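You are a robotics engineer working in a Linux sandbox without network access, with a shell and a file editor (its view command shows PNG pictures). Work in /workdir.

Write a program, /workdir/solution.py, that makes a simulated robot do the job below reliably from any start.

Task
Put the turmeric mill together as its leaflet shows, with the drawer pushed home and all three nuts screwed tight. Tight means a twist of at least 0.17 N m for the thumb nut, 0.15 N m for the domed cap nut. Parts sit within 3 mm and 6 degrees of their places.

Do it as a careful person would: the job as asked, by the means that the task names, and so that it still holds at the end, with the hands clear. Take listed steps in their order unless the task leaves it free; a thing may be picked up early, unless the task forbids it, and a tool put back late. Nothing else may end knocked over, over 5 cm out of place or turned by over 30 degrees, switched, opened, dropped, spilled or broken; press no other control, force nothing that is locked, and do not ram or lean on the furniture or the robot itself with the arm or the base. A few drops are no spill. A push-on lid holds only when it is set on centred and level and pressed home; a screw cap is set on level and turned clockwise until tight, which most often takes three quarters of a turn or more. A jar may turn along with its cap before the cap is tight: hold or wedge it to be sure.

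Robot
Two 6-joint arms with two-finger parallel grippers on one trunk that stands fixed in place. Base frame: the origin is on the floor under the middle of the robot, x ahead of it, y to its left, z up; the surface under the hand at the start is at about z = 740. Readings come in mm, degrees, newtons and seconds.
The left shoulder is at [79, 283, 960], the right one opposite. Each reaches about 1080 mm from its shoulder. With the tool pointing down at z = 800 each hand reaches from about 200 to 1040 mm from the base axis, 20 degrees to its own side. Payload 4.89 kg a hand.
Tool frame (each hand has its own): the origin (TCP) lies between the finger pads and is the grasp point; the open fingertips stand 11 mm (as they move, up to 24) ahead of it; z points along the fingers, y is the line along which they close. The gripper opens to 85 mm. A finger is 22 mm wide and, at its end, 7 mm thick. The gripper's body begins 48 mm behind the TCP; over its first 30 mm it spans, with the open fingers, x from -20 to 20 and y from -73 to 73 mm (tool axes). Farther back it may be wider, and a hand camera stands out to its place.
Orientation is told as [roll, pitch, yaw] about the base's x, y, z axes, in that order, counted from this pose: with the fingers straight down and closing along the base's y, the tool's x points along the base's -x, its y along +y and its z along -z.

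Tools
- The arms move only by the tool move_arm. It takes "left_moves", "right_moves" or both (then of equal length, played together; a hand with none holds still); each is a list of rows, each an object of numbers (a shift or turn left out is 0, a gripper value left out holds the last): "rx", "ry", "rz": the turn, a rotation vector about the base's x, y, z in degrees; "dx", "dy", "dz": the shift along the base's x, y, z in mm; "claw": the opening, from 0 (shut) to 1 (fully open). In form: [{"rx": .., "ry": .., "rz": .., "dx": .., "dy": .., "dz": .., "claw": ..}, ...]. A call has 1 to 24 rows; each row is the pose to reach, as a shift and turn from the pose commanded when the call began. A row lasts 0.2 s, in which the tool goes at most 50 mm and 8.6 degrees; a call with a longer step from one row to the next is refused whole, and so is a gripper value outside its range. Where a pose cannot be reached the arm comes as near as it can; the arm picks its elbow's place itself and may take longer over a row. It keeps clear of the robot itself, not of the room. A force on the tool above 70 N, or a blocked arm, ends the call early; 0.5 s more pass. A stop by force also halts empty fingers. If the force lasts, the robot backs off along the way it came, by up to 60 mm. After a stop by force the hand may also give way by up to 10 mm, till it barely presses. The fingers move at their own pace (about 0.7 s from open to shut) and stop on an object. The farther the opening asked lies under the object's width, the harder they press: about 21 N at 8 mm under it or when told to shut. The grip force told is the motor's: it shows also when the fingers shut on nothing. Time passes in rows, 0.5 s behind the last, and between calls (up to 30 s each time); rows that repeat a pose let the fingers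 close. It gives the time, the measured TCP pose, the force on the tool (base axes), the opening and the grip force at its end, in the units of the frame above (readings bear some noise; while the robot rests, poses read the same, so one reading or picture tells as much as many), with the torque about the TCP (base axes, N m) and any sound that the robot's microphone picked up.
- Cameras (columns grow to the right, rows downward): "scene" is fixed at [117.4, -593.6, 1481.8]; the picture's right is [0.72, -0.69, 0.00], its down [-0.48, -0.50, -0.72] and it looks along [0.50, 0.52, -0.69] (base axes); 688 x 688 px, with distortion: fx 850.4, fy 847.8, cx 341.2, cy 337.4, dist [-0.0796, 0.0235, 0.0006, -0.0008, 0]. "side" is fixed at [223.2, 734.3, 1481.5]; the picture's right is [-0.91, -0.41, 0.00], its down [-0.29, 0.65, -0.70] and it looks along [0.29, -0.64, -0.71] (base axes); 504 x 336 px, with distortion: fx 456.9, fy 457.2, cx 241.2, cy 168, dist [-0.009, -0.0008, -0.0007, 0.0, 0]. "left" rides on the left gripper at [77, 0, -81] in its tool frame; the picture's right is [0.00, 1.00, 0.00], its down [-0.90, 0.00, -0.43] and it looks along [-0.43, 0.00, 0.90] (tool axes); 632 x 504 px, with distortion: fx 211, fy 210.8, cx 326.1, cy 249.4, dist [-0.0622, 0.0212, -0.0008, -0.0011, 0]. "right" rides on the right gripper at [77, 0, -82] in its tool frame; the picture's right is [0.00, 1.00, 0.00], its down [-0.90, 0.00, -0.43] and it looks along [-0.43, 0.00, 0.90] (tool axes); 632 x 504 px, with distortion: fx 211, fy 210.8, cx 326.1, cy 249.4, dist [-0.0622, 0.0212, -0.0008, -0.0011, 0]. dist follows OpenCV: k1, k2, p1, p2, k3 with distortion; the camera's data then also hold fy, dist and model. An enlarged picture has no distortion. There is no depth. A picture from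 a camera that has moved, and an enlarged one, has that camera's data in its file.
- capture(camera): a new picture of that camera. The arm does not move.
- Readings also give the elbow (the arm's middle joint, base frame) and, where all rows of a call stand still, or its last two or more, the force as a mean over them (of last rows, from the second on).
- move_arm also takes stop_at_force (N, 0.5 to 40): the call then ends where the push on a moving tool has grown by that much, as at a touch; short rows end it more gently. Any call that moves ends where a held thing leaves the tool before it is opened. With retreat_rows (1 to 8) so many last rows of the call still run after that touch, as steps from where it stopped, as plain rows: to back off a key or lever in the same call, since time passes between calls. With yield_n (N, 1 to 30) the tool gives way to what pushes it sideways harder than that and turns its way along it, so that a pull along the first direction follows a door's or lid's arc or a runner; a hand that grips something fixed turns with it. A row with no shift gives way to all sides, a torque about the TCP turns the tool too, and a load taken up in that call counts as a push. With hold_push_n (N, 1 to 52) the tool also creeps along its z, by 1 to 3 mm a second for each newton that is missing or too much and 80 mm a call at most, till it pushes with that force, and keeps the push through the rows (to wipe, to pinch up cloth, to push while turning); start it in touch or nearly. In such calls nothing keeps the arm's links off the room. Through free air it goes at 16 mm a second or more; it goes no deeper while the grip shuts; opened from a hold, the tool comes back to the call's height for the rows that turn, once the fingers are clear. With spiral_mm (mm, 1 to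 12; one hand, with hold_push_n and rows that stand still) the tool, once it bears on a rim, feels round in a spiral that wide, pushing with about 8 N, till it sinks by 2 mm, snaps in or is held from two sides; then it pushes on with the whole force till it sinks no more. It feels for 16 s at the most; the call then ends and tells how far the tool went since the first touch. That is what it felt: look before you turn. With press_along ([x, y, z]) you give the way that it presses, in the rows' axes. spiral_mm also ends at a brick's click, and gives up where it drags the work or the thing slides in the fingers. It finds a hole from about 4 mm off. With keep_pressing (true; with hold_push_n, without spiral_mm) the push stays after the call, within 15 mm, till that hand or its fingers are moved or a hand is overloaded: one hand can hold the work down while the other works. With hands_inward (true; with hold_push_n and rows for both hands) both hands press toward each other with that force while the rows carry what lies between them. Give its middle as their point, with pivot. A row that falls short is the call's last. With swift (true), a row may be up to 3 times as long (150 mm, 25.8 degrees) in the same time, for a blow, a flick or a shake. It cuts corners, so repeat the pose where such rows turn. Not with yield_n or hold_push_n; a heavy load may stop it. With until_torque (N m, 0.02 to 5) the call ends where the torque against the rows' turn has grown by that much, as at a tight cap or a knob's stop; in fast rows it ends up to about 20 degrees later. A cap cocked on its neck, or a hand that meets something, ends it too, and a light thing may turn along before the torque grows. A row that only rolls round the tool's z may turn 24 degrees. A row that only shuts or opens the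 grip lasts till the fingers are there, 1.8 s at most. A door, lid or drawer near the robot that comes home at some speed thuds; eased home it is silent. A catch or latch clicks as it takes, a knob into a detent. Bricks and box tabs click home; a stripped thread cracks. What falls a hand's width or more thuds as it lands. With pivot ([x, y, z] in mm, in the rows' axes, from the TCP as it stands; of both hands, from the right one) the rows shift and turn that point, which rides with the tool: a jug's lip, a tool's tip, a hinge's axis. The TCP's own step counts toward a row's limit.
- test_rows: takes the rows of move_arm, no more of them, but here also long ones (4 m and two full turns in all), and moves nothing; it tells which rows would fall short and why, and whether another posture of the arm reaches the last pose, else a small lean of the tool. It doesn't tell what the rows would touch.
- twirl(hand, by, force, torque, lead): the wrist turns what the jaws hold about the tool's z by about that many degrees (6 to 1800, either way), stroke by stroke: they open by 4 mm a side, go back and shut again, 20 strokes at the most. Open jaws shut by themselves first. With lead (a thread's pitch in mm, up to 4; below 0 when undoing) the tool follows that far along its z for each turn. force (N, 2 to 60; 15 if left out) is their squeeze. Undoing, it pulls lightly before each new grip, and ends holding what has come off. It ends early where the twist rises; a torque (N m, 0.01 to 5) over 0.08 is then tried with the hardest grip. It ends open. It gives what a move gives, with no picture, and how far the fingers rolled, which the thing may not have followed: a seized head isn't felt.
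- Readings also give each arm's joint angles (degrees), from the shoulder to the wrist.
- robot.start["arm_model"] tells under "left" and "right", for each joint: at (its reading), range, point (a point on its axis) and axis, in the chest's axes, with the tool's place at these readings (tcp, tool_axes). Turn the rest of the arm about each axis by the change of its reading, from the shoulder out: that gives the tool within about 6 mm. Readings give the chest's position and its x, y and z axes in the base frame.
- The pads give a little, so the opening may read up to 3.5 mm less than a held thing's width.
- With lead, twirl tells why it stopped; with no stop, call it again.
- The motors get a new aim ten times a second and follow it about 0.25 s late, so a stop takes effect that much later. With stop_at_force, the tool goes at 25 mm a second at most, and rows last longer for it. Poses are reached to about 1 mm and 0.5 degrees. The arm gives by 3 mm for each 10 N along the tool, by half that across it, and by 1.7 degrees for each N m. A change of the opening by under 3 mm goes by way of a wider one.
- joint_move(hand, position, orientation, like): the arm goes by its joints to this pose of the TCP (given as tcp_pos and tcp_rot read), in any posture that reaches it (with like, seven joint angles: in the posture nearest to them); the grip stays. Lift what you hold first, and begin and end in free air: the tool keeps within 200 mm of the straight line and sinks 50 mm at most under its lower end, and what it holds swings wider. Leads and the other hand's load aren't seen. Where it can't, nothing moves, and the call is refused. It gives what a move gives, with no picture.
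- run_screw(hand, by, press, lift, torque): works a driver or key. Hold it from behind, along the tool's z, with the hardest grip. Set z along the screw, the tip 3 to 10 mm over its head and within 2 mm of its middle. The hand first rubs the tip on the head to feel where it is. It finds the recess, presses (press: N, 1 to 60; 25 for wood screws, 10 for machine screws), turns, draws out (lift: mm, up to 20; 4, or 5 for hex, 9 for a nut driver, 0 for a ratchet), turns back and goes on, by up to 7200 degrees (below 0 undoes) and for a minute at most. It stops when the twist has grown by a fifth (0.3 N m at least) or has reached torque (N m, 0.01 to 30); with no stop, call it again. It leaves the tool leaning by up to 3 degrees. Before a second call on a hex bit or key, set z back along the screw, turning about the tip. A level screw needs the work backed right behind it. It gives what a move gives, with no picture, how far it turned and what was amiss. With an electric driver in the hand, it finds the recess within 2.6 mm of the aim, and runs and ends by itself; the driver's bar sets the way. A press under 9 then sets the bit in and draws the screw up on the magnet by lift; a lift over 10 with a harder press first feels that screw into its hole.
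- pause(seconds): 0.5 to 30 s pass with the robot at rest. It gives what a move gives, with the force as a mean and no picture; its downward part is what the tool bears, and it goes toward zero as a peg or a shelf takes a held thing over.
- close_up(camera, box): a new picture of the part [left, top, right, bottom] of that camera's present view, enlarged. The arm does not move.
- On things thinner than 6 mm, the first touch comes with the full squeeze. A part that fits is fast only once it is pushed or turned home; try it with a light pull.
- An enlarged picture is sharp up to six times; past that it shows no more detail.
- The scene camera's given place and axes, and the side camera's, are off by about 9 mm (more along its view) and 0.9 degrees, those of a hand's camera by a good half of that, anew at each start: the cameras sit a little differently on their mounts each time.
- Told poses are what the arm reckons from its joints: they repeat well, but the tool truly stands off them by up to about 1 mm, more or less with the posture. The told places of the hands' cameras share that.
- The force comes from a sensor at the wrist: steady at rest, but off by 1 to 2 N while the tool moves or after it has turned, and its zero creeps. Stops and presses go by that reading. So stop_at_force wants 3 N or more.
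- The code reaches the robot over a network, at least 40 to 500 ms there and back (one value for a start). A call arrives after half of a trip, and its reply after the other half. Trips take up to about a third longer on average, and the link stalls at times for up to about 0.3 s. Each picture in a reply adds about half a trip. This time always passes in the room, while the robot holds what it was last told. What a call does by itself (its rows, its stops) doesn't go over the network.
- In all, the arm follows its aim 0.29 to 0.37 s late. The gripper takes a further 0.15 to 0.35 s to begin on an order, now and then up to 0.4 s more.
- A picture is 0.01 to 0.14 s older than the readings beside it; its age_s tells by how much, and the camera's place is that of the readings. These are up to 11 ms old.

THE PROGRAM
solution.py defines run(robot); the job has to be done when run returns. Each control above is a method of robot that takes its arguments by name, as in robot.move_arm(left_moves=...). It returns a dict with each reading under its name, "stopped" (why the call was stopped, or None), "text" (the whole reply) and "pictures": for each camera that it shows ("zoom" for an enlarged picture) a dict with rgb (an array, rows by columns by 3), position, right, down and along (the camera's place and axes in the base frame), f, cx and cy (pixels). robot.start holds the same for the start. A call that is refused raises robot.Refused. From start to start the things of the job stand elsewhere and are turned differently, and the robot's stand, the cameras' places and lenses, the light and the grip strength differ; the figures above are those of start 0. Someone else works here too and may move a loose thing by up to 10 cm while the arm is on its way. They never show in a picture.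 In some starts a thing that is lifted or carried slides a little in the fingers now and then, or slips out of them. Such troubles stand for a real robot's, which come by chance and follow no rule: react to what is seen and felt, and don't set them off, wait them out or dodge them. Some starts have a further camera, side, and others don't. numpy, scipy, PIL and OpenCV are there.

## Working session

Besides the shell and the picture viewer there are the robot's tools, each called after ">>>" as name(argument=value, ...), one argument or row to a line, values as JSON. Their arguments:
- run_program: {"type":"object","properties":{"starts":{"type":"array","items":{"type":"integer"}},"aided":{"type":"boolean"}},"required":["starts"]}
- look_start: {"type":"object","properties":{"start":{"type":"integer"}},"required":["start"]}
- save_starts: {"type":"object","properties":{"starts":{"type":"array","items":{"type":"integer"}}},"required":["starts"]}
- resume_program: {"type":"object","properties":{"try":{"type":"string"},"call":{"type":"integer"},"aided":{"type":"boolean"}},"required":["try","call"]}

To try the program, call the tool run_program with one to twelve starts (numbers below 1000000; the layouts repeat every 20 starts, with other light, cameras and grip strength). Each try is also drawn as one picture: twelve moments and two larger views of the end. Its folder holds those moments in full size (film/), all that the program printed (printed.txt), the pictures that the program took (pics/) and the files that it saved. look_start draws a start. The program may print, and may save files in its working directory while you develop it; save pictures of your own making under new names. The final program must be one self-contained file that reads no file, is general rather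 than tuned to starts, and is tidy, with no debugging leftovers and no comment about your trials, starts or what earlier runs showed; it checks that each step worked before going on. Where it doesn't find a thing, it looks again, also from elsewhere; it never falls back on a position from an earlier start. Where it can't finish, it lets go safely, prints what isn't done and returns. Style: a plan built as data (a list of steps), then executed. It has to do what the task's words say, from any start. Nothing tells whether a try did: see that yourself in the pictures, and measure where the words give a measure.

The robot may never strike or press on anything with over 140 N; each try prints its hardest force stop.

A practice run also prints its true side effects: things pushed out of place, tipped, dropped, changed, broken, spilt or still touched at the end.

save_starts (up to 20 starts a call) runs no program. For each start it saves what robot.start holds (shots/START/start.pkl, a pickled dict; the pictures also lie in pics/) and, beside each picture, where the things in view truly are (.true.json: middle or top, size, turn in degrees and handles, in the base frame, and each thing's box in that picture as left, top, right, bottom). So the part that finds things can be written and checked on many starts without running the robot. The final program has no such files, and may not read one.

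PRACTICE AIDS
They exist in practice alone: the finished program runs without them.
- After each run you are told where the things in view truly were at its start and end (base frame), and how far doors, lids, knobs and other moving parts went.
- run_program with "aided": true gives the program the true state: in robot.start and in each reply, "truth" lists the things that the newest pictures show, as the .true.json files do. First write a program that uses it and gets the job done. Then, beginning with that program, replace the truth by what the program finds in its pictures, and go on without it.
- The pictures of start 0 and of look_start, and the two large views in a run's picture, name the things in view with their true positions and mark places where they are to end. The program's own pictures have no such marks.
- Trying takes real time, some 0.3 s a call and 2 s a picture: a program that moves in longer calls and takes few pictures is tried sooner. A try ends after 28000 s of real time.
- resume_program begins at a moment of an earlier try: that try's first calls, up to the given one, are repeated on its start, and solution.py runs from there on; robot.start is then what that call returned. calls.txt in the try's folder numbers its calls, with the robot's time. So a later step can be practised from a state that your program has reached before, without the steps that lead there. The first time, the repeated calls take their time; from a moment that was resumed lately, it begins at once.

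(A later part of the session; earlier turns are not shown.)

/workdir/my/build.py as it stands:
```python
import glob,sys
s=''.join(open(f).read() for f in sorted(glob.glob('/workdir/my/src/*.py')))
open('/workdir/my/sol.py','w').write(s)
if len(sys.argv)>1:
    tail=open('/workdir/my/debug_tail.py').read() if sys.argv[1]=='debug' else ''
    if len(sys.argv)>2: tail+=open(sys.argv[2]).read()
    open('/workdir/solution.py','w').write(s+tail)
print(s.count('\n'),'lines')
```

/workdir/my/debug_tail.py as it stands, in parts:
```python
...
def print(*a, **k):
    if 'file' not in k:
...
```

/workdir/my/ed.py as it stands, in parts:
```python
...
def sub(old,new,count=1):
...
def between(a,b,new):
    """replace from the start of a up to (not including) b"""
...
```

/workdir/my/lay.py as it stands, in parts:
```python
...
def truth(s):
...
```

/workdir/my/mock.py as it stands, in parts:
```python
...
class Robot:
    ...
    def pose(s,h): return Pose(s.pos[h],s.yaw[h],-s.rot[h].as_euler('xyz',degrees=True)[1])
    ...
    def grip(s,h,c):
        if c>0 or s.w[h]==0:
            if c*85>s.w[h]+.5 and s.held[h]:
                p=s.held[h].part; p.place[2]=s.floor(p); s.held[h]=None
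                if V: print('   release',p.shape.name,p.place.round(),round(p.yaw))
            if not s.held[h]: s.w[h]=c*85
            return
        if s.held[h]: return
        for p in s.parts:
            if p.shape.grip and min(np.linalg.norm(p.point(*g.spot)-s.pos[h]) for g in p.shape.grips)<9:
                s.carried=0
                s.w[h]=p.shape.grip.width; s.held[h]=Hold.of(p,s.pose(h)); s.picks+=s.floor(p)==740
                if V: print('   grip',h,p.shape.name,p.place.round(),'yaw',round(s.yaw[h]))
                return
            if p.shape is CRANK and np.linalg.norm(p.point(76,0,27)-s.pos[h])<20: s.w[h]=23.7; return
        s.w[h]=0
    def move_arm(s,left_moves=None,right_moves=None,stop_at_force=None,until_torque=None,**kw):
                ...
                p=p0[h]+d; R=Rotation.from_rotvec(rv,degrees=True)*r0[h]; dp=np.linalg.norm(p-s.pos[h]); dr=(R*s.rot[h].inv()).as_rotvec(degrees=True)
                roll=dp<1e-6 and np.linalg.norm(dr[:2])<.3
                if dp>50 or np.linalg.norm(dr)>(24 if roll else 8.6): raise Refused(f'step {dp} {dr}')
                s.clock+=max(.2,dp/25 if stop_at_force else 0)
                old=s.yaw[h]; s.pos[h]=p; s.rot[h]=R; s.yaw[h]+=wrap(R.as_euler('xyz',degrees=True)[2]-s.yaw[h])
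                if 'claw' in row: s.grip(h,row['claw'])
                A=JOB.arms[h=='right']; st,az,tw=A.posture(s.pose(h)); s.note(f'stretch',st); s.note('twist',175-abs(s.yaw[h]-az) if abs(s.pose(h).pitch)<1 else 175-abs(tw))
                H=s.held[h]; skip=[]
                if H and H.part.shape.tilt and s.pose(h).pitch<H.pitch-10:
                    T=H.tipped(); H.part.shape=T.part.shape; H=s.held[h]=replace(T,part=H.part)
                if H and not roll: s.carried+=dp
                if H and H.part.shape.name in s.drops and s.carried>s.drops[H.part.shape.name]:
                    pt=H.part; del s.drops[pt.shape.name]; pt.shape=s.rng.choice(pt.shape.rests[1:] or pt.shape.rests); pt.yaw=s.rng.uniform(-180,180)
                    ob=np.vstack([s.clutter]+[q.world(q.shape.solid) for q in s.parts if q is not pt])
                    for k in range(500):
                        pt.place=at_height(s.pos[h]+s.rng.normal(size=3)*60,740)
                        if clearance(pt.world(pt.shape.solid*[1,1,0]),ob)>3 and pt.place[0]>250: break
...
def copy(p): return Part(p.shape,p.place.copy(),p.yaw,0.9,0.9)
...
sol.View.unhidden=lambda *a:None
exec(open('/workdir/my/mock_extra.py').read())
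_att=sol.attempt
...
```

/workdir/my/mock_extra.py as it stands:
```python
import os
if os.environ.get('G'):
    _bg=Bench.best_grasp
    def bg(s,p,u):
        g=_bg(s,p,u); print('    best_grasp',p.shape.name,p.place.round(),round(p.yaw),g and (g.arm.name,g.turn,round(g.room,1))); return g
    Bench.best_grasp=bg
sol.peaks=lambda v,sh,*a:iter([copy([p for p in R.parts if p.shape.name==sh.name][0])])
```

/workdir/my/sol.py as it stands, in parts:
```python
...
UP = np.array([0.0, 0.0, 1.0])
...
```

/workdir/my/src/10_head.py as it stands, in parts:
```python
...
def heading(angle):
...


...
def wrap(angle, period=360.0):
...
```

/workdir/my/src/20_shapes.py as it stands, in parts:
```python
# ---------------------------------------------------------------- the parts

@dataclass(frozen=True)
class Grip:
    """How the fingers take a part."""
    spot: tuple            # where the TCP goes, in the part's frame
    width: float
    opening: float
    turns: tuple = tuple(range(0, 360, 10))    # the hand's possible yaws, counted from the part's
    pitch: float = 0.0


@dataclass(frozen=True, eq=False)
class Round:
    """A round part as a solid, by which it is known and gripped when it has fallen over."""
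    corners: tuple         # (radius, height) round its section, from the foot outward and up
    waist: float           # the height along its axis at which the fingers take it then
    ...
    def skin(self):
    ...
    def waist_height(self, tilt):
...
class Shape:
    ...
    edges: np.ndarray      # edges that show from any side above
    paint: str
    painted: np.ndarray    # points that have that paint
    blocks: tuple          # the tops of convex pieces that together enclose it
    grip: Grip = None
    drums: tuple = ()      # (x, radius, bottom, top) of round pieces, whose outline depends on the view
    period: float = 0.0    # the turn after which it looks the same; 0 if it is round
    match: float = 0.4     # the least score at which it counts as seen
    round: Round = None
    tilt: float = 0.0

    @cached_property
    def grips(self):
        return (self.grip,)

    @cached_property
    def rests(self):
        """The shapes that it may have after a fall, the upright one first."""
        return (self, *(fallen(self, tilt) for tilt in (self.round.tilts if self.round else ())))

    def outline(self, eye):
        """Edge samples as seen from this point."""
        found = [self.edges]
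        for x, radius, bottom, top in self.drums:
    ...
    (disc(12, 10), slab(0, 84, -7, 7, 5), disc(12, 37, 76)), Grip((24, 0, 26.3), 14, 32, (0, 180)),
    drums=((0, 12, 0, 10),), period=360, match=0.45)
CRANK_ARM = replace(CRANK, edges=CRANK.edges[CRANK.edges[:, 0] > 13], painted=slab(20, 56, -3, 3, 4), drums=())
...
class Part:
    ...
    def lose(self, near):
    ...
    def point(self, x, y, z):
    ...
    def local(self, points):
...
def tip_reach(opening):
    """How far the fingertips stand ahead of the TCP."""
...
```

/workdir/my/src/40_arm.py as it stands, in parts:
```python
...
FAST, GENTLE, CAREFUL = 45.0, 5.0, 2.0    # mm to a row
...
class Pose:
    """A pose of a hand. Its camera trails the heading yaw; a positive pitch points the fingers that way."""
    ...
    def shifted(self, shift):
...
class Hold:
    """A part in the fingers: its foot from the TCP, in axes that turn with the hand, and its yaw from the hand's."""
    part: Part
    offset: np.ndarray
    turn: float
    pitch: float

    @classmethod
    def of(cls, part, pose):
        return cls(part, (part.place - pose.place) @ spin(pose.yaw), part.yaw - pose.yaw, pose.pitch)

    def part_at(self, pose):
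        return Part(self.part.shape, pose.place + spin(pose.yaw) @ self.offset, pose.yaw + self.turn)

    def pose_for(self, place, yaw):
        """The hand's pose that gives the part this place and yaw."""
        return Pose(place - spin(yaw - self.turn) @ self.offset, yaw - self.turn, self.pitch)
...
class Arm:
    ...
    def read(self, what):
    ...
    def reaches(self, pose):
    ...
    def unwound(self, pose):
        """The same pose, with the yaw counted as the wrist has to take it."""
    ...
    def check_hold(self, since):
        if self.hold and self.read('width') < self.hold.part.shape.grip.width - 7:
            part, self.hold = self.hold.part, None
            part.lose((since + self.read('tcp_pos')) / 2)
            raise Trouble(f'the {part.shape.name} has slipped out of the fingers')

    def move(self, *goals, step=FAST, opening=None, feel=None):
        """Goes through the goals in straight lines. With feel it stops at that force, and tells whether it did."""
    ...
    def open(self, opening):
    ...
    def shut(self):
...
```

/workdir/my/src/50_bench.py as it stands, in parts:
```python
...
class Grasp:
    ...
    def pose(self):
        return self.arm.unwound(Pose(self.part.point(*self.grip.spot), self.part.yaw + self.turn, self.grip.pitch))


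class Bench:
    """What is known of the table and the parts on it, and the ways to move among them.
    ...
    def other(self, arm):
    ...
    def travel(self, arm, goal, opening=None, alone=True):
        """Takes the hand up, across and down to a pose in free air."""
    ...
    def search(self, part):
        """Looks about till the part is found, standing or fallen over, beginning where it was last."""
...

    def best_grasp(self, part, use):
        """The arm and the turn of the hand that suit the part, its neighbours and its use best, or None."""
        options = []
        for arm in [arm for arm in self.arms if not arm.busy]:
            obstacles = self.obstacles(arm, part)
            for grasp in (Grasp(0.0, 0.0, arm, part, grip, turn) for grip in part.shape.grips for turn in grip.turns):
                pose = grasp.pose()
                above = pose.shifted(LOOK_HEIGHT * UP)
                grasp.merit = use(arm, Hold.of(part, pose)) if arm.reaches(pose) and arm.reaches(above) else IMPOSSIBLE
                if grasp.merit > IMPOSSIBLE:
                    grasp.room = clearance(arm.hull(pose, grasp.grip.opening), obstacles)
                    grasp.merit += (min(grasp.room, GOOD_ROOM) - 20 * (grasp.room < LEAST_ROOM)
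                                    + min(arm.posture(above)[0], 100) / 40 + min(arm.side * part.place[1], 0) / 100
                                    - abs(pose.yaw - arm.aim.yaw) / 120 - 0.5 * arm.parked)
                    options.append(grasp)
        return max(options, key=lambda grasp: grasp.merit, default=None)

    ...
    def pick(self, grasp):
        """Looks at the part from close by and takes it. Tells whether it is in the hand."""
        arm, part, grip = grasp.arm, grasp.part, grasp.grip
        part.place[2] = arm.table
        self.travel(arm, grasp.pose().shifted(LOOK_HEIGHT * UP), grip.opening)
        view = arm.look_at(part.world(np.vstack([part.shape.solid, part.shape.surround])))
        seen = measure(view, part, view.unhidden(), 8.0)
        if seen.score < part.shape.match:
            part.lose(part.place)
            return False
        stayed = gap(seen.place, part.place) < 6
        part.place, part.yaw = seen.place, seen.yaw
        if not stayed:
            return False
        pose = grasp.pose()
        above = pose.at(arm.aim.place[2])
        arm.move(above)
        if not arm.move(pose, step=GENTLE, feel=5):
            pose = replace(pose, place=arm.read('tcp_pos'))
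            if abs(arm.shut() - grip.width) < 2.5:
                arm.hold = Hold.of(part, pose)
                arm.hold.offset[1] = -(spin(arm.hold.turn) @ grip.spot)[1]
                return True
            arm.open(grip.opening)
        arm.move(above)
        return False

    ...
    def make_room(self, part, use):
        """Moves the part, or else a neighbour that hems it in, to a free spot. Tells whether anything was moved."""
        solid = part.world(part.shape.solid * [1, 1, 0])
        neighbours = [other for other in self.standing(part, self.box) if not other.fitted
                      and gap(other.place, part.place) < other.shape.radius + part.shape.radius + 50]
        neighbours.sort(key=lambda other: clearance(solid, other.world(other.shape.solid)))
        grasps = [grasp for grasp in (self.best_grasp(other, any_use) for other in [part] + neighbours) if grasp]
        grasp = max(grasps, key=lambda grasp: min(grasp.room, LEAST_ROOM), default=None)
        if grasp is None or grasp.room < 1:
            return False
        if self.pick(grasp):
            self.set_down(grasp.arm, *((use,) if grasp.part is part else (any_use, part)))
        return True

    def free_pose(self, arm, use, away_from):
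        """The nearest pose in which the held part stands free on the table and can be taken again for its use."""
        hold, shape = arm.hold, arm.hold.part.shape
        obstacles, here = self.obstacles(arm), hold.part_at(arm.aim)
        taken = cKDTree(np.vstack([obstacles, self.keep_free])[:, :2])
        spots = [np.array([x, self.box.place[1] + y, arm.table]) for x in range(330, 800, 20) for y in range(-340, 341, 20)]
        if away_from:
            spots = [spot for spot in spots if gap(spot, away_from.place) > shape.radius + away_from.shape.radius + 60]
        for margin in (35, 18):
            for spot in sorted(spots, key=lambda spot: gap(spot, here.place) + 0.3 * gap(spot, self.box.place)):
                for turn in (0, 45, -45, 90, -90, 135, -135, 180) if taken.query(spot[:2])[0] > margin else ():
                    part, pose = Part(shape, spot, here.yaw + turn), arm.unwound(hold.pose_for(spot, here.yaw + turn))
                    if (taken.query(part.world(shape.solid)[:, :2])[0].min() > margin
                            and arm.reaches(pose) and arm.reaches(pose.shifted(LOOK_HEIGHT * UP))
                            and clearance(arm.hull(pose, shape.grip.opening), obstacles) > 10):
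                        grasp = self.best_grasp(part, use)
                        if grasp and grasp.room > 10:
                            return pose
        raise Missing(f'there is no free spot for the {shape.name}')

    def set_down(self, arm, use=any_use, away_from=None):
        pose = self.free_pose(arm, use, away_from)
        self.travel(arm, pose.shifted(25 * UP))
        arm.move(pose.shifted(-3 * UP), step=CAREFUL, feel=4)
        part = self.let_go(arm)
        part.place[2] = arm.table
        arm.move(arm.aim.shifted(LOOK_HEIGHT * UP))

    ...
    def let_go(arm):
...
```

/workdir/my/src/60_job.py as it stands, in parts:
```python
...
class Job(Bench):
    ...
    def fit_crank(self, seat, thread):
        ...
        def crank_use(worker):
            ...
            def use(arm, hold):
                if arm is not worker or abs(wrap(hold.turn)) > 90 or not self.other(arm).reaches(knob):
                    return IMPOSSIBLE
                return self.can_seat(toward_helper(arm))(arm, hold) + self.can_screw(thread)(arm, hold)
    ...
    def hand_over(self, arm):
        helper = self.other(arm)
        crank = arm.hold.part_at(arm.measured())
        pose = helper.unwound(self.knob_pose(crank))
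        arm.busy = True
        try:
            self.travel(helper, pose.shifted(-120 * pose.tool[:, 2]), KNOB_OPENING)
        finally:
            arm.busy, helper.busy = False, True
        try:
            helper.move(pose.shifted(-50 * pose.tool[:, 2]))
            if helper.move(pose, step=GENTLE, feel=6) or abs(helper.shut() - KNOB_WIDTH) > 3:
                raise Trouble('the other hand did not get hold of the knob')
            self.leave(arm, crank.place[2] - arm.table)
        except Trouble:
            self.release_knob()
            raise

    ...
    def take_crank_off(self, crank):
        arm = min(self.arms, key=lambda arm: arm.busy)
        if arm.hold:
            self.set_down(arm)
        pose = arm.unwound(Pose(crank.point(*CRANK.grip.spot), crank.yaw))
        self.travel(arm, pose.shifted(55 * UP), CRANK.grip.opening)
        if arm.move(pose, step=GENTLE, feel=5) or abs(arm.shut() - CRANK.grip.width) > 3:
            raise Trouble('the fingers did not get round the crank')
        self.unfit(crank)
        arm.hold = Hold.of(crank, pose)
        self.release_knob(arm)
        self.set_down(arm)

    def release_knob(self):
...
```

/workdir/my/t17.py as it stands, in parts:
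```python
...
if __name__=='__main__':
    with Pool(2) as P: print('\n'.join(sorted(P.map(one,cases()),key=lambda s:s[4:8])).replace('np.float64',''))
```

```bash
cd /workdir/my; python3 - <<'E'
from ed import *
sub("self.release_knob(arm)","self.release_knob()")
E
python3 build.py; (python3 mock.py 0 1 2 3 4 5 6 7 8 9 > m1.txt 2>&1 & python3 mock.py 10 11 12 13 14 15 16 17 18 19 > m2.txt 2>&1; wait); cat m1.txt m2.txt | sed 's/np.float64//g' | cut -c1-330
```

```text
1873 lines
== 0 The mill is put together.
   clock 654 calls 344 picks 11 cpu 10 {'screw the firs|hand-hopper': (3.5, 154), 'screw the seco|hand-hopper': (3.5, 223), 'put the crank |hand-collar': (3.9, 272)}
== 1 The mill is put together.
   clock 665 calls 345 picks 11 cpu 12 {'set the ring b|hand-box': (3.8, 62), 'screw the firs|hand-hopper': (3.5, 153), 'screw the seco|hand-hopper': (3.5, 224), 'put the crank |hand-collar': (3.6, 278)}
== 2 The mill is put together.
   clock 675 calls 346 picks 11 cpu 7 {'screw the firs|hand-hopper': (3.5, 155), 'screw the seco|hand-hopper': (3.5, 224)}
== 3 The mill is put together.
   clock 689 calls 355 picks 12 cpu 10 {'screw the firs|hand-hopper': (3.5, 155), 'screw the seco|hand-hopper': (3.5, 224), 'put the crank |hand-collar': (3.7, 288)}
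== 4 The mill is put together.
   clock 684 calls 354 picks 12 cpu 11 {'set the ring b|hand-box': (3.8, 72), 'screw the firs|hand-hopper': (3.5, 165), 'screw the seco|hand-hopper': (3.5, 234), 'put the crank |hand-collar': (3.7, 288)}
== 5 The mill is put together.
   clock 669 calls 342 picks 11 cpu 7 {'set the ring b|hand-box': (3.8, 62), 'screw the firs|hand-hopper': (3.5, 153), 'screw the seco|hand-hopper': (3.5, 222), 'put the crank |hand-collar': (3.5, 276)}
== 6 The mill is put together.
   clock 667 calls 348 picks 11 cpu 10 {'set the ring b|hand-box': (3.8, 62), 'screw the firs|hand-hopper': (3.5, 154), 'screw the seco|hand-hopper': (3.5, 225), 'put the crank |hand-collar': (3.8, 282)}
== 7 The mill is put together.
   clock 662 calls 344 picks 11 cpu 48 {'set the ring b|hand-box': (3.8, 52), 'screw the firs|hand-hopper': (3.5, 144), 'screw the seco|hand-hopper': (3.5, 213), 'put the crank |hand-collar': (3.7, 278)}
== 8 The mill is put together.
   clock 641 calls 334 picks 10 cpu 11 {'set the ring b|hand-box': (3.8, 52), 'screw the firs|hand-hopper': (3.5, 143), 'screw the seco|hand-hopper': (3.5, 212), 'put the crank |hand-collar': (3.5, 266)}
== 9 The mill is put together.
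   clock 649 calls 335 picks 10 cpu 11 {'screw the firs|hand-hopper': (3.5, 146), 'screw the seco|hand-hopper': (3.5, 214), 'put the crank |hand-collar': (3.5, 269)}
== 10 The mill is put together.
   clock 666 calls 346 picks 11 cpu 8 {'set the ring b|hand-box': (3.8, 65), 'screw the firs|hand-hopper': (3.5, 158), 'screw the seco|hand-hopper': (3.5, 227), 'put the crank |hand-collar': (3.5, 280)}
== 11 The mill is put together.
   clock 643 calls 335 picks 10 cpu 9 {'screw the firs|hand-hopper': (3.5, 144), 'screw the seco|hand-hopper': (3.5, 213), 'put the crank |hand-collar': (3.6, 268)}
== 12 The mill is put together.
   clock 648 calls 338 picks 11 cpu 7 {'set the ring b|hand-box': (3.8, 53), 'screw the firs|hand-hopper': (3.5, 145), 'screw the seco|hand-hopper': (3.5, 214), 'put the crank |hand-box': (1.4, 258), 'put the crank |hand-hopper': (0.9, 259), 'put the crank |hand-collar': (3.7, 278), 'put the crank |hand-thumb nut': (1.6, 259)}
== 13 The mill is put together.
   clock 685 calls 350 picks 11 cpu 8 {'set the ring b|hand-box': (3.8, 69), 'screw the firs|hand-hopper': (3.5, 162), 'screw the seco|hand-hopper': (3.5, 231), 'put the crank |hand-collar': (3.5, 284)}
== 14 The mill is put together.
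   clock 644 calls 334 picks 10 cpu 8 {'screw the firs|hand-hopper': (3.5, 144), 'screw the seco|hand-hopper': (3.5, 213), 'put the crank |hand-collar': (3.6, 267)}
== 15 The mill is put together.
   clock 660 calls 341 picks 10 cpu 7 {'set the ring b|hand-box': (3.8, 59), 'screw the firs|hand-hopper': (3.5, 152), 'screw the seco|hand-hopper': (3.5, 220), 'put the crank |hand-collar': (3.9, 274)}
== 16 The mill is put together.
   clock 683 calls 354 picks 12 cpu 8 {'slide the draw|hand-box': (3.6, 39), 'screw the firs|hand-hopper': (3.5, 163), 'screw the seco|hand-hopper': (3.5, 232), 'put the crank |hand-collar': (3.6, 287)}
== 17 The mill is put together.
   clock 654 calls 338 picks 10 cpu 9 {'set the ring b|hand-box': (3.8, 54), 'screw the firs|hand-hopper': (3.5, 146), 'screw the seco|hand-hopper': (3.5, 215), 'put the crank |hand-collar': (3.7, 272)}
== 18 The mill is put together.
   clock 672 calls 345 picks 11 cpu 8 {'screw the firs|hand-hopper': (3.5, 154), 'screw the seco|hand-hopper': (3.5, 223), 'put the crank |hand-collar': (3.6, 278)}
== 19 The mill is put together.
   clock 648 calls 335 picks 10 cpu 8 {'set the ring b|hand-box': (3.8, 53), 'screw the firs|hand-hopper': (3.5, 145), 'screw the seco|hand-hopper': (3.5, 214)}
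```

```bash
cd /workdir/my; G=1 python3 mock.py -v 12 | sed 's/np.float64//g' | awk '/put the collar on/,/put the crank on/' | uniq | head -30; python3 mock.py -v 7 | grep -v grip | grep -v release | awk '$(NF-2)>3'; python3 -c "
from lay import truth
for t in truth(12): print(t['name'],t['centre'],t['yaw'],t.get('size'))"
```

```text
put the collar on: 24s cpu 0.7 call 253
    best_grasp crank [753. -71. 740.] -64 ('left', 0, 1.3)
    best_grasp cap nut [410.  43. 740.] -87 ('left', 90, 30.0)
    best_grasp crank [753. -71. 740.] -64 ('right', 0, 1.3)
    best_grasp cap nut [410.  43. 740.] -87 None
    best_grasp cap nut [410.  43. 740.] -87 ('left', 90, 30.0)
    best_grasp crank [753. -71. 740.] -64 ('left', 0, 1.3)
    best_grasp crank [753. -71. 740.] -64 ('right', 0, 1.3)
   grip right crank [753. -71. 740.] yaw -64
    best_grasp crank [770. -62. 740.] -19 ('left', 0, 19.0)
   release crank [770. -62. 740.] -19
    best_grasp crank [770. -62. 740.] -19 ('left', 0, 19.0)
   grip left crank [770. -62. 740.] yaw -19
   release crank [631. -42. 903.] -90
put the crank on: 60s cpu 0.6 call 280
put the crank on: 62s cpu 41.5 call 280
The mill is put together.
   clock 662 calls 344 picks 11 cpu 49 {'set the ring b|hand-box': (3.8, 52), 'screw the firs|hand-hopper': (3.5, 144), 'screw the seco|hand-hopper': (3.5, 213), 'put the crank |hand-collar': (3.7, 278)}
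mill box [631.0, -42.0, 787.0] -90.0 [150.0, 150.0, 94.0]
mill drawer [610.0, 131.0, 761.0] -84.0 [72.0, 112.0, 43.0]
ring burr [628.0, 227.0, 755.0] 112.0 [48.0, 48.0, 30.0]
burr shaft [745.0, 4.0, 803.0] -113.0 [30.0, 28.0, 126.0]
mill hopper [619.0, -230.0, 766.0] -94.0 [135.0, 135.0, 52.0]
hopper lid [755.0, 305.0, 753.0] 66.0 [82.0, 82.0, 26.0]
grind collar [724.0, 97.0, 746.0] 22.0 [40.0, 38.0, 13.0]
mill crank [770.0, -106.0, 758.0] -64.0 [101.0, 24.0, 37.0]
thumb nut [417.0, -94.0, 748.0] 3.0 [24.0, 23.0, 16.0]
thumb nut [477.0, 30.0, 748.0] 63.0 [24.0, 23.0, 16.0]
domed cap nut [410.0, 43.0, 750.0] -87.0 [24.0, 23.0, 21.0]
```

```bash
cd /workdir/my; python3 - <<'E'
from ed import *
sub('''                        if grasp and grasp.room > 10:
                            return pose
''','''                        if grasp and grasp.room > 10:
                            return pose
                        if not shape.period:
                            break
''')
sub('''    round: Round = None
    tilt: float = 0.0

    @cached_property
    def grips(self):
        return (self.grip,)
''','''    round: Round = None
    tilt: float = 0.0
    spare_grips: tuple = ()

    @cached_property
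    def grips(self):
        return (self.grip, *self.spare_grips)
''')
sub('''    drums=((0, 12, 0, 10),), period=360, match=0.45)''','''    drums=((0, 12, 0, 10),), period=360, match=0.45, spare_grips=(Grip((48, 0, 26.3), 14, 26, (0, 180)),))''')
sub('''                if arm is not worker or abs(wrap(hold.turn)) > 90 or not self.other(arm).reaches(knob):
''','''                by_the_hub = abs(wrap(hold.turn)) < 90 and hold.offset[0] > -30
                if arm is not worker or not by_the_hub or not self.other(arm).reaches(knob):
''')
E
python3 build.py;  G=1 python3 mock.py -v 12 | sed 's/np.float64//g' | awk '/put the collar on/,/clock/' | uniq | grep -v "cap nut" | cut -c1-400; python3 mock.py 7
```

```text
1877 lines
put the collar on: 24s cpu 1.4 call 253
    best_grasp crank [753. -71. 740.] -64 ('left', 0, 1.3)
    best_grasp crank [753. -71. 740.] -64 ('right', 0, 1.3)
    best_grasp crank [753. -71. 740.] -64 ('left', 0, 1.3)
    best_grasp crank [753. -71. 740.] -64 ('right', 0, 11.9)
   grip right crank [753. -71. 740.] yaw -64
    best_grasp crank [770. -62. 740.] -64 ('left', 0, 8.8)
    best_grasp crank [770. -62. 740.] -19 ('left', 0, 19.0)
   release crank [770. -62. 740.] -19
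    best_grasp crank [770. -62. 740.] -19 ('left', 0, 19.0)
   grip left crank [770. -62. 740.] yaw -19
   release crank [631. -42. 903.] -90
put the crank on: 59s cpu 0.8 call 280
point the crank as the leaflet shows: 10s cpu 0.1 call 337
take the hands clear: 4s cpu 0.0 call 338
The mill is put together.
   clock 647 calls 338 picks 11 cpu 11 {'set the ring b|hand-box': (3.8, 53), 'screw the firs|hand-hopper': (3.5, 145), 'screw the seco|hand-hopper': (3.5, 214), 'put the crank |hand-collar': (3.7, 278)}
== 7 The mill is put together.
   clock 662 calls 344 picks 11 cpu 14 {'set the ring b|hand-box': (3.8, 52), 'screw the firs|hand-hopper': (3.5, 144), 'screw the seco|hand-hopper': (3.5, 213), 'put the crank |hand-collar': (3.7, 278)}
```

```bash
cd /workdir/my; export DROP='thumb nut,cap nut,burr shaft,ring burr,collar'; (python3 mock.py 0 1 2 3 4 5 6 7 8 9 > m1.txt 2>&1 & python3 mock.py 10 11 12 13 14 15 16 17 18 19 > m2.txt 2>&1; wait); cat m1.txt m2.txt | sed 's/np.float64//g' | grep -v -E 'slipped out|^ +drop' | python3 -c "
import sys,re
for l in sys.stdin:
    l=l.rstrip()
    if '{' in l:
        d=eval(l[l.index('{'):]); l=l[:l.index('{')]+str({k:v for k,v in d.items() if v[0]<3})
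    print(l[:300])"
```

```text
== 0    drop cap nut 150 [421.  62. 740.] 38
The mill is put together.
   clock 977 calls 515 picks 26 cpu 18 {'stand the burr|hand-clutter': (0.4, 130)}
== 1    drop collar 90 [ 378. -183.  740.] -28
The mill is put together.
   clock 954 calls 483 picks 22 cpu 20 {'screw the firs|hand-box': (0.2, 177), 'screw the firs|hand-hopper': (0.1, 177), 'screw the cap |hand-box': (0.8, 400), 'screw the cap |hand-drawer': (2.7, 400)}
== 2    drop cap nut 165 [ 589. -192.  740.] -112
The mill is put together.
   clock 972 calls 504 picks 25 cpu 21 {}
== 3    drop cap nut 120 [ 416. -121.  740.] -8
The mill is put together.
   clock 984 calls 500 picks 24 cpu 20 {'hand-table': (2.7, 393), 'stand the burr|hand-box': (0.5, 135), 'screw the firs|hand-box': (0.2, 191), 'screw the firs|hand-drawer': (2.3, 191), 'screw the firs|hand-ring burr': (0.2, 191), 'screw the firs|hand-burr shaft': (0.7, 191), 'screw the firs|hand-ho
== 4    drop ring burr 90 [712.  93. 740.] 109
The mill is put together.
   clock 920 calls 481 picks 22 cpu 19 {'screw the firs|hand-box': (0.4, 179)}
== 5    drop ring burr 90 [602. 492. 740.] -33
The mill is put together.
   clock 899 calls 464 picks 21 cpu 12 {}
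== 6    drop ring burr 90 [596. 257. 740.] 63
The mill is put together.
   clock 956 calls 504 picks 25 cpu 18 {}
== 7    drop ring burr 90 [554. 220. 740.] -178
The mill is put together.
   clock 928 calls 491 picks 24 cpu 26 {'hand-table': (2.7, 377), 'stand the burr|hand-box': (0.1, 96), 'stand the burr|hand-drawer': (0.2, 96)}
== 8    drop ring burr 90 [710. 144. 740.] -22
The mill is put together.
   clock 950 calls 493 picks 24 cpu 15 {'set the ring b|hand-box': (0.8, 60)}
== 9    drop ring burr 180 [460.  80. 740.] 130
The mill is put together.
   clock 990 calls 513 picks 26 cpu 19 {}
== 10    drop ring burr 90 [837. 165. 740.] 68
The mill is put together.
   clock 920 calls 486 picks 23 cpu 17 {'stand the burr|hand-box': (0.0, 120), 'stand the burr|hand-drawer': (0.8, 119), 'screw the firs|hand-box': (0.1, 177), 'screw the firs|hand-hopper': (0.5, 176)}
== 11    drop ring burr 90 [714. 287. 740.] -155
The mill is put together.
   clock 980 calls 520 picks 24 cpu 16 {'hand-table': (2.7, 442), 'screw the firs|hand-clutter': (1.6, 162)}
== 12    drop ring burr 90 [549. 221. 740.] 61
The mill is put together.
   clock 935 calls 488 picks 24 cpu 18 {'put the collar|hand-box': (0.1, 340), 'put the collar|hand-thumb nut': (0.7, 340), 'put the collar|hand-hopper': (0.6, 341), 'put the collar|hand-lid': (1.0, 339), 'screw the cap |hand-box': (1.4, 403)}
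== 13    drop ring burr 180 [653. 129. 740.] 41
The mill is put together.
   clock 973 calls 497 picks 24 cpu 16 {'stand the burr|hand-box': (0.1, 132), 'stand the burr|hand-drawer': (0.6, 133)}
== 14    drop ring burr 90 [468. 141. 740.] 94
The mill is put together.
   clock 889 calls 469 picks 22 cpu 13 {}
== 15    drop ring burr 180 [635. 230. 740.] 79
Could not put the collar on: the collar is out of reach.
Could not put the collar on: the collar is out of reach.
Could not put the collar on: the collar is out of reach.
Could not put the collar on: the collar is out of reach.
Could not put the collar on: the collar is out of reach.
Could not put the collar on: the collar is out of reach.
Could not put the collar on: the collar is out of reach.
Not done: put the collar on; put the crank on; screw the cap nut tight; point the crank as the leaflet shows.
   clock 702 calls 377 picks 17 cpu 13 {}
== 16    drop ring burr 90 [642. 238. 740.] 135
Could not put the collar on: the collar is out of reach.
Could not put the collar on: the collar is out of reach.
Could not put the collar on: the collar is out of reach.
Could not put the collar on: the collar is out of reach.
Could not put the collar on: the collar is out of reach.
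Could not put the collar on: the collar is out of reach.
Could not put the collar on: the collar is out of reach.
Not done: put the collar on; put the crank on; screw the cap nut tight; point the crank as the leaflet shows.
   clock 665 calls 369 picks 17 cpu 12 {'set the ring b|hand-box': (0.4, 80)}
== 17    drop ring burr 90 [448.  49. 740.] -26
The mill is put together.
   clock 914 calls 484 picks 23 cpu 16 {}
== 18    drop thumb nut 180 [498.  25. 740.] 52
The mill is put together.
   clock 969 calls 495 picks 24 cpu 16 {'put the collar|hand-box': (0.9, 359)}
== 19    drop ring burr 90 [543. 168. 740.] 101
The mill is put together.
   clock 898 calls 470 picks 22 cpu 15 {}
```

```bash
cd /workdir/my; python3 - <<'E'
from ed import *
sub('''    pitch: float = 0.0


@dataclass(frozen=True, eq=False)
class Round:''','''    pitch: float = 0.0
    ahead: float = 0.0     # how far the TCP goes past that spot, along the hand's heading
    rough: bool = False    # whether it is good only for moving the part to a free spot


@dataclass(frozen=True, eq=False)
class Round:''')
sub('''    spare_grips: tuple = ()

    @cached_property
    def grips(self):
        return (self.grip, *self.spare_grips)
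''','''    spare_grips: tuple = ()

    @cached_property
    def grips(self):
        return (self.grip,)

    @cached_property
    def rough_grips(self):
        """Grips for a tight spot. A stubby part can be taken from any side, and with the hand leaning."""
        if not self.round or self.round.skin[:, 2].max() > 40:
            return self.spare_grips
        reach, grips = tip_reach(self.grip.width), []
        for pitch in (0, 30, -30):
            cosine, sine, _ = heading(pitch)
            tips = max(self.round.waist_height(self.tilt) - 8, 2.5 + 11 * abs(sine))
            grips.append(Grip((0, 0, tips + reach * cosine), self.grip.width, self.grip.opening, pitch=pitch,
                              ahead=(16 - reach) * sine, rough=True))
        return tuple(grips)
''')
sub("spare_grips=(Grip((48, 0, 26.3), 14, 26, (0, 180)),))","spare_grips=(Grip((48, 0, 26.3), 14, 26, (0, 180), rough=True),))")
sub('''                by_the_hub = abs(wrap(hold.turn)) < 90 and hold.offset[0] > -30
                if arm is not worker or not by_the_hub or not self.other(arm).reaches(knob):
''','''                if arm is not worker or abs(wrap(hold.turn)) > 90 or not self.other(arm).reaches(knob):
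''')
sub('''        return self.arm.unwound(Pose(self.part.point(*self.grip.spot), self.part.yaw + self.turn, self.grip.pitch))
''','''        yaw = self.part.yaw + self.turn
        return self.arm.unwound(Pose(self.part.point(*self.grip.spot) + self.grip.ahead * heading(yaw), yaw, self.grip.pitch))
''')
sub('''    def best_grasp(self, part, use):
        """The arm and the turn of the hand that suit the part, its neighbours and its use best, or None."""
        options = []
''','''    def best_grasp(self, part, use, rough=False):
        """The arm and the turn of the hand that suit the part, its neighbours and its use best, or None."""
        options, grips = [], part.shape.grips + (part.shape.rough_grips if rough else ())
''')
sub("for grip in part.shape.grips for turn in grip.turns):","for grip in grips for turn in grip.turns):")
sub('''- abs(pose.yaw - arm.aim.yaw) / 120 - 0.5 * arm.parked)''','''- abs(pose.yaw - arm.aim.yaw) / 120 - 0.5 * arm.parked - 6 * grasp.grip.rough)''')
sub('''            if abs(arm.shut() - grip.width) < 2.5:
                arm.hold = Hold.of(part, pose)
''','''            if abs(arm.shut() - grip.width) < 2.5 or grip.rough and arm.opening > 9:
                arm.hold = replace(Hold.of(part, pose), rough=grip.rough)
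''')
sub('''    turn: float
    pitch: float

    @classmethod''','''    turn: float
    pitch: float
    rough: bool = False

    @classmethod''')
sub("if self.hold and self.read('width') < self.hold.part.shape.grip.width - 7:","if self.hold and self.read('width') < (7 if self.hold.rough else self.hold.part.shape.grip.width - 7):")
sub("(self.best_grasp(other, any_use) for other in [part] + neighbours)","(self.best_grasp(other, any_use, rough=True) for other in [part] + neighbours)")
sub('''        pose = self.free_pose(arm, use, away_from)
        self.travel(arm, pose.shifted(25 * UP))
        arm.move(pose.shifted(-3 * UP), step=CAREFUL, feel=4)
        part = self.let_go(arm)
        part.place[2] = arm.table
''','''        pose, rough = self.free_pose(arm, use, away_from), arm.hold.rough
        self.travel(arm, pose.shifted(25 * UP))
        arm.move(pose.shifted(-3 * UP), step=CAREFUL, feel=4)
        part = self.let_go(arm)
        part.place[2] = arm.table
        if rough:
            part.lose(part.place)
''')
s=open('mock.py').read()
s=s.replace("min(np.linalg.norm(p.point(*g.spot)-s.pos[h]) for g in p.shape.grips)<9","min(np.linalg.norm(p.point(*g.spot)-s.pos[h]) for g in p.shape.grips+p.shape.rough_grips)<9")
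s=s.replace("if H and H.part.shape.tilt and s.pose(h).pitch<H.pitch-10:","if H and H.part.shape.tilt and s.pose(h).pitch<H.pitch-10 and not (A.hold and A.hold.rough):")
open('mock.py','w').write(s)
open('mock_extra.py','w').write(open('mock_extra.py').read().replace("def bg(s,p,u):\n        g=_bg(s,p,u)","def bg(s,p,u,**k):\n        g=_bg(s,p,u,**k)"))
open('mk.sh','w').write('''cd /workdir/my; (python3 mock.py 0 1 2 3 4 5 6 7 8 9 > m1.txt 2>&1 & python3 mock.py 10 11 12 13 14 15 16 17 18 19 > m2.txt 2>&1; wait); cat m1.txt m2.txt | sed 's/np.float64//g' | python3 -c "
import sys,re
out=[]
for l in sys.stdin:
    l=l.rstrip()
    if l.startswith('=='): n=l.split()[1]; l=l[len(n)+3:].strip(); msgs=[]
    if '{' in l:
        d=eval(l[l.index('{'):]); d={k:v for k,v in d.items() if v[0]<2.5}
        if d or msgs: print(n,msgs[:3],l[:l.index('{')].strip(),str(d)[:200])
    elif not re.search('slipped out|^ *drop|put together',l) and l not in msgs: msgs.append(l)
"
''')
E
python3 build.py; export DROP='thumb nut,cap nut,burr shaft,ring burr,collar'; time bash mk.sh
```

```text
1895 lines
0 ["Could not point the crank as the leaflet shows: OpenCV(4.12.0) /io/opencv/modules/imgproc/src/imgwarp.cpp:694: error: (-215:Assertion failed) !ssize.empty() in function 'remapBilinear'", '.', 'Not done: point the crank as the leaflet shows.'] clock 996 calls 542 picks 26 cpu 17 {'stand the burr|hand-clutter': (0.4, 130)}
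1 ["Could not point the crank as the leaflet shows: OpenCV(4.12.0) /io/opencv/modules/imgproc/src/imgwarp.cpp:694: error: (-215:Assertion failed) !ssize.empty() in function 'remapBilinear'", '.', 'Not done: point the crank as the leaflet shows.'] clock 984 calls 519 picks 23 cpu 21 {'screw the cap |hand-box': (0.8, 413)}
2 ["Could not point the crank as the leaflet shows: OpenCV(4.12.0) /io/opencv/modules/imgproc/src/imgwarp.cpp:694: error: (-215:Assertion failed) !ssize.empty() in function 'remapBilinear'", '.', 'Not done: point the crank as the leaflet shows.'] clock 980 calls 527 picks 25 cpu 15 {}
3 ["Could not point the crank as the leaflet shows: OpenCV(4.12.0) /io/opencv/modules/imgproc/src/imgwarp.cpp:694: error: (-215:Assertion failed) !ssize.empty() in function 'remapBilinear'", '.', 'Not done: point the crank as the leaflet shows.'] clock 992 calls 523 picks 24 cpu 21 {'stand the burr|hand-box': (0.5, 135), 'screw the firs|hand-box': (0.2, 191), 'screw the firs|hand-drawer': (2.3, 191), 'screw the firs|hand-ring burr': (0.2, 191), 'screw the firs|hand-burr shaft': 
4 ["Could not point the crank as the leaflet shows: OpenCV(4.12.0) /io/opencv/modules/imgproc/src/imgwarp.cpp:694: error: (-215:Assertion failed) !ssize.empty() in function 'remapBilinear'", '.', 'Not done: point the crank as the leaflet shows.'] clock 959 calls 517 picks 23 cpu 17 {}
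5 ["Could not point the crank as the leaflet shows: OpenCV(4.12.0) /io/opencv/modules/imgproc/src/imgwarp.cpp:694: error: (-215:Assertion failed) !ssize.empty() in function 'remapBilinear'", '.', 'Not done: point the crank as the leaflet shows.'] clock 915 calls 488 picks 21 cpu 9 {}
6 ["Could not point the crank as the leaflet shows: OpenCV(4.12.0) /io/opencv/modules/imgproc/src/imgwarp.cpp:694: error: (-215:Assertion failed) !ssize.empty() in function 'remapBilinear'", '.', 'Not done: point the crank as the leaflet shows.'] clock 972 calls 528 picks 25 cpu 16 {}
7 ["Could not point the crank as the leaflet shows: OpenCV(4.12.0) /io/opencv/modules/imgproc/src/imgwarp.cpp:694: error: (-215:Assertion failed) !ssize.empty() in function 'remapBilinear'", '.', 'Not done: point the crank as the leaflet shows.'] clock 946 calls 514 picks 24 cpu 22 {'stand the burr|hand-box': (0.1, 96), 'stand the burr|hand-drawer': (0.2, 96)}
8 ["Could not point the crank as the leaflet shows: OpenCV(4.12.0) /io/opencv/modules/imgproc/src/imgwarp.cpp:694: error: (-215:Assertion failed) !ssize.empty() in function 'remapBilinear'", '.', 'Not done: point the crank as the leaflet shows.'] clock 963 calls 521 picks 24 cpu 20 {}
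9 ["Could not point the crank as the leaflet shows: OpenCV(4.12.0) /io/opencv/modules/imgproc/src/imgwarp.cpp:694: error: (-215:Assertion failed) !ssize.empty() in function 'remapBilinear'", '.', 'Not done: point the crank as the leaflet shows.'] clock 1006 calls 537 picks 26 cpu 15 {}
10 ["Could not point the crank as the leaflet shows: OpenCV(4.12.0) /io/opencv/modules/imgproc/src/imgwarp.cpp:694: error: (-215:Assertion failed) !ssize.empty() in function 'remapBilinear'", '.', 'Not done: point the crank as the leaflet shows.'] clock 961 calls 524 picks 24 cpu 17 {'stand the burr|hand-box': (0.0, 120), 'stand the burr|hand-drawer': (0.8, 119)}
11 ["Could not point the crank as the leaflet shows: OpenCV(4.12.0) /io/opencv/modules/imgproc/src/imgwarp.cpp:694: error: (-215:Assertion failed) !ssize.empty() in function 'remapBilinear'", '.', 'Not done: point the crank as the leaflet shows.'] clock 1000 calls 548 picks 24 cpu 15 {}
12 ["Could not point the crank as the leaflet shows: OpenCV(4.12.0) /io/opencv/modules/imgproc/src/imgwarp.cpp:694: error: (-215:Assertion failed) !ssize.empty() in function 'remapBilinear'", '.', 'Not done: point the crank as the leaflet shows.'] clock 1000 calls 542 picks 25 cpu 17 {}
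13 ["Could not point the crank as the leaflet shows: OpenCV(4.12.0) /io/opencv/modules/imgproc/src/imgwarp.cpp:694: error: (-215:Assertion failed) !ssize.empty() in function 'remapBilinear'", '.', 'Not done: point the crank as the leaflet shows.'] clock 990 calls 521 picks 24 cpu 18 {'stand the burr|hand-box': (0.1, 132), 'stand the burr|hand-drawer': (0.6, 133)}
14 ["Could not point the crank as the leaflet shows: OpenCV(4.12.0) /io/opencv/modules/imgproc/src/imgwarp.cpp:694: error: (-215:Assertion failed) !ssize.empty() in function 'remapBilinear'", '.', 'Not done: point the crank as the leaflet shows.'] clock 908 calls 492 picks 22 cpu 14 {}
15 ["Could not point the crank as the leaflet shows: OpenCV(4.12.0) /io/opencv/modules/imgproc/src/imgwarp.cpp:694: error: (-215:Assertion failed) !ssize.empty() in function 'remapBilinear'", '.', 'Not done: point the crank as the leaflet shows.'] clock 993 calls 521 picks 23 cpu 16 {}
16 ["Could not point the crank as the leaflet shows: OpenCV(4.12.0) /io/opencv/modules/imgproc/src/imgwarp.cpp:694: error: (-215:Assertion failed) !ssize.empty() in function 'remapBilinear'", '.', 'Not done: point the crank as the leaflet shows.'] clock 1004 calls 546 picks 26 cpu 11 {}
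17 ["Could not point the crank as the leaflet shows: OpenCV(4.12.0) /io/opencv/modules/imgproc/src/imgwarp.cpp:694: error: (-215:Assertion failed) !ssize.empty() in function 'remapBilinear'", '.', 'Not done: point the crank as the leaflet shows.'] clock 930 calls 508 picks 23 cpu 18 {}
18 ["Could not point the crank as the leaflet shows: OpenCV(4.12.0) /io/opencv/modules/imgproc/src/imgwarp.cpp:694: error: (-215:Assertion failed) !ssize.empty() in function 'remapBilinear'", '.', 'Not done: point the crank as the leaflet shows.'] clock 1019 calls 536 picks 25 cpu 17 {}
19 ["Could not point the crank as the leaflet shows: OpenCV(4.12.0) /io/opencv/modules/imgproc/src/imgwarp.cpp:694: error: (-215:Assertion failed) !ssize.empty() in function 'remapBilinear'", '.', 'Not done: point the crank as the leaflet shows.'] clock 914 calls 494 picks 22 cpu 14 {}
real	2m58.389s
user	5m26.073s
sys	0m7.074s
```

```bash
cd /workdir/my; cat > mock_extra.py <<'E'
import os
if os.environ.get('G'):
    _bg=Bench.best_grasp
    def bg(s,p,u,**k):
        g=_bg(s,p,u,**k); print('    best_grasp',p.shape.name,p.shape.tilt,p.place.round(),s.box.local(p.place).round(),round(p.yaw-s.box.yaw),k,g and (g.arm.name,g.turn,g.grip.pitch,g.grip.rough,round(g.room,1))); return g
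    Bench.best_grasp=bg
sol.peaks=lambda v,sh,*a:iter([copy([p for p in R.parts if p.shape.name==sh.name][0])])
E
export DROP='thumb nut,cap nut,burr shaft,ring burr,collar'; for n in 3 1 7 10 13; do G=1 python3 mock.py -v $n | sed 's/np.float64//g' | grep -A7 '  drop' | grep -E 'drop|best_g' | grep -B2 -E "(True|False), [0-3]\.[0-9]\)" | cut -c1-200 | head -8; done
```

```text
    best_grasp ring burr 0.0 [491.  -2. 740.] [ -64. -197.    0.] 83 {} ('left', 190, 0.0, False, 30.0)
   drop ring burr 90 [541. -62. 740.] -39
    best_grasp ring burr 90 [541. -62. 740.] [ -17. -135.    0.] 64 {} ('right', 180, (30.0), False, 0.1)
    best_grasp ring burr 90 [541. -62. 740.] [ -17. -135.    0.] 64 {'rough': True} ('right', 0, 0.0, False, 15.8)
    best_grasp ring burr 90 [530. -69. 740.] [  -8. -143.    0.] 64 {} ('right', 180, (30.0), False, 0.4)
    best_grasp ring burr 90 [530. -69. 740.] [  -8. -143.    0.] -71 {} ('right', 180, (30.0), False, 19.4)
   drop burr shaft 95.3 [795. -62. 740.] 86
    best_grasp burr shaft 95.3 [795. -62. 740.] [-75. 114.   0.] 189 {} ('left', 180, (31.766666666666666), False, 0.5)
    best_grasp ring burr 0.0 [630.  22. 740.] [-141.   14.    0.] 320 {} ('left', 190, 0.0, False, 18.5)
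   drop burr shaft 95.3 [760.  53. 740.] -35
    best_grasp burr shaft 95.3 [760.  53. 740.] [-181.  142.    0.] 59 {} ('right', 180, (31.766666666666666), False, 0.6)
--
    best_grasp burr shaft 95.3 [770.  62. 740.] [-191.  151.    0.] 14 {} ('right', 180, (31.766666666666666), False, 4.9)
   drop thumb nut 90 [608. -18. 740.] 166
    best_grasp thumb nut 90 [608. -18. 740.] [-99.  -5.   0.] 260 {} ('right', 180, (30.0), False, 0.1)
    best_grasp thumb nut 90 [608. -18. 740.] [-99.  -5.   0.] 260 {'rough': True} ('right', 280, -30, True, 8.1)
    best_grasp ring burr 0.0 [550. 221. 740.] [-179.  -18.    0.] -35 {} ('left', 180, 0.0, False, 28.0)
   drop burr shaft 95.3 [432.  27. 740.] -71
    best_grasp burr shaft 95.3 [432.  27. 740.] [  29. -107.    0.] 27 {} ('left', 180, (31.766666666666666), False, 0.1)
    best_grasp burr shaft 95.3 [432.  27. 740.] [  29. -107.    0.] 27 {'rough': True} ('left', 0, 0.0, False, 0.2)
    best_grasp ring burr 0.0 [790. 171. 740.] [ 312. -247.    0.] 176 {} ('left', 200, 0.0, False, 18.9)
   drop burr shaft 95.3 [577. -15. 740.] 117
    best_grasp burr shaft 95.3 [577. -15. 740.] [  69. -102.    0.] 45 {} ('left', 180, (31.766666666666666), False, 0.2)
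    best_grasp burr shaft 95.3 [577. -15. 740.] [  69. -102.    0.] 45 {'rough': True} ('left', 180, 0.0, False, 0.3)
--
    best_grasp collar 0.0 [730. -69. 740.] [  65. -264.    0.] 105 {} ('right', 180, 0.0, False, 30.0)
   drop thumb nut 90 [ 406. -157.  740.] 118
    best_grasp thumb nut 90 [ 406. -157.  740.] [-119.   17.    0.] 46 {} ('right', 180, (30.0), False, 0.3)
   drop ring burr 180 [653. 129. 740.] 41
    best_grasp ring burr 180 [653. 129. 740.] [144.  58.   0.] -31 {} ('left', 180, (30.0), False, 30.0)
    best_grasp ring burr 90 [670. 134. 740.] [154.  43.   0.] -166 {} ('left', 180, (30.0), False, 0.3)
    best_grasp ring burr 90 [670. 134. 740.] [154.  43.   0.] 149 {} ('left', 180, (30.0), False, 1.3)
    best_grasp ring burr 90 [650. 134. 740.] [148.  62.   0.] 149 {} ('left', 180, (30.0), False, 0.9)
    best_grasp ring burr 90 [670. 114. 740.] [135.  37.   0.] -166 {} ('left', 180, (30.0), False, 0.3)
   drop burr shaft 95.3 [775.  17. 740.] -77
    best_grasp burr shaft 95.3 [775.  17. 740.] [ 76. -94.   0.] -149 {} ('right', 180, (31.766666666666666), False, 0.1)
```

```bash
cd /workdir/my; python3 - <<'E'
from ed import *
between('''    @cached_property
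    def rough_grips(self):''','''    @cached_property
    def rests''','''    @cached_property
    def rough_grips(self):
        """Grips for a tight spot: leaning, and from any side of a stubby part or anywhere along a lying rod."""
        if not self.round or self.height > 60:
            return self.spare_grips
        rod, reach, grips = self.radius > 60, tip_reach(self.grip.width), []
        grip = replace(self.grip, opening=32, turns=(-30, 0, 30, 150, 180, 210)) if rod else replace(self.grip, turns=ANY_TURN)
        for pitch in (0, 30, -30):
            cosine, sine, _ = heading(pitch)
            height = max(self.round.waist_height(self.tilt) - 8, 2.5 + 11 * abs(sine)) + reach * cosine
            grips += [replace(grip, spot=(x, 0, height), pitch=pitch, ahead=(16 - reach) * sine, rough=True)
                      for x in ((0, 22, 44) if rod else (0,))]
        return tuple(grips)

''')
sub("turns: tuple = tuple(range(0, 360, 10))    #","turns: tuple = ANY_TURN    #")
sub('''# ---------------------------------------------------------------- the parts

''','''# ---------------------------------------------------------------- the parts

ANY_TURN = tuple(range(0, 360, 10))


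''')
E
python3 build.py; export DROP='thumb nut,cap nut,burr shaft,ring burr,collar'; time bash mk.sh
```

```text
1899 lines
0 [] clock 978 calls 519 picks 26 cpu 16 {'stand the burr|hand-clutter': (0.4, 130)}
1 [] clock 977 calls 496 picks 23 cpu 18 {'screw the cap |hand-box': (0.8, 413)}
3 [] clock 993 calls 503 picks 24 cpu 21 {'screw the firs|hand-box': (0.2, 194), 'screw the firs|hand-drawer': (2.3, 194), 'screw the firs|hand-ring burr': (0.2, 194), 'screw the firs|hand-burr shaft': (0.7, 194), 'screw the firs|hand-hopper
7 [] clock 928 calls 491 picks 24 cpu 19 {'stand the burr|hand-box': (0.1, 96), 'stand the burr|hand-drawer': (0.2, 96)}
real	2m37.246s
user	4m58.977s
sys	0m5.427s
```

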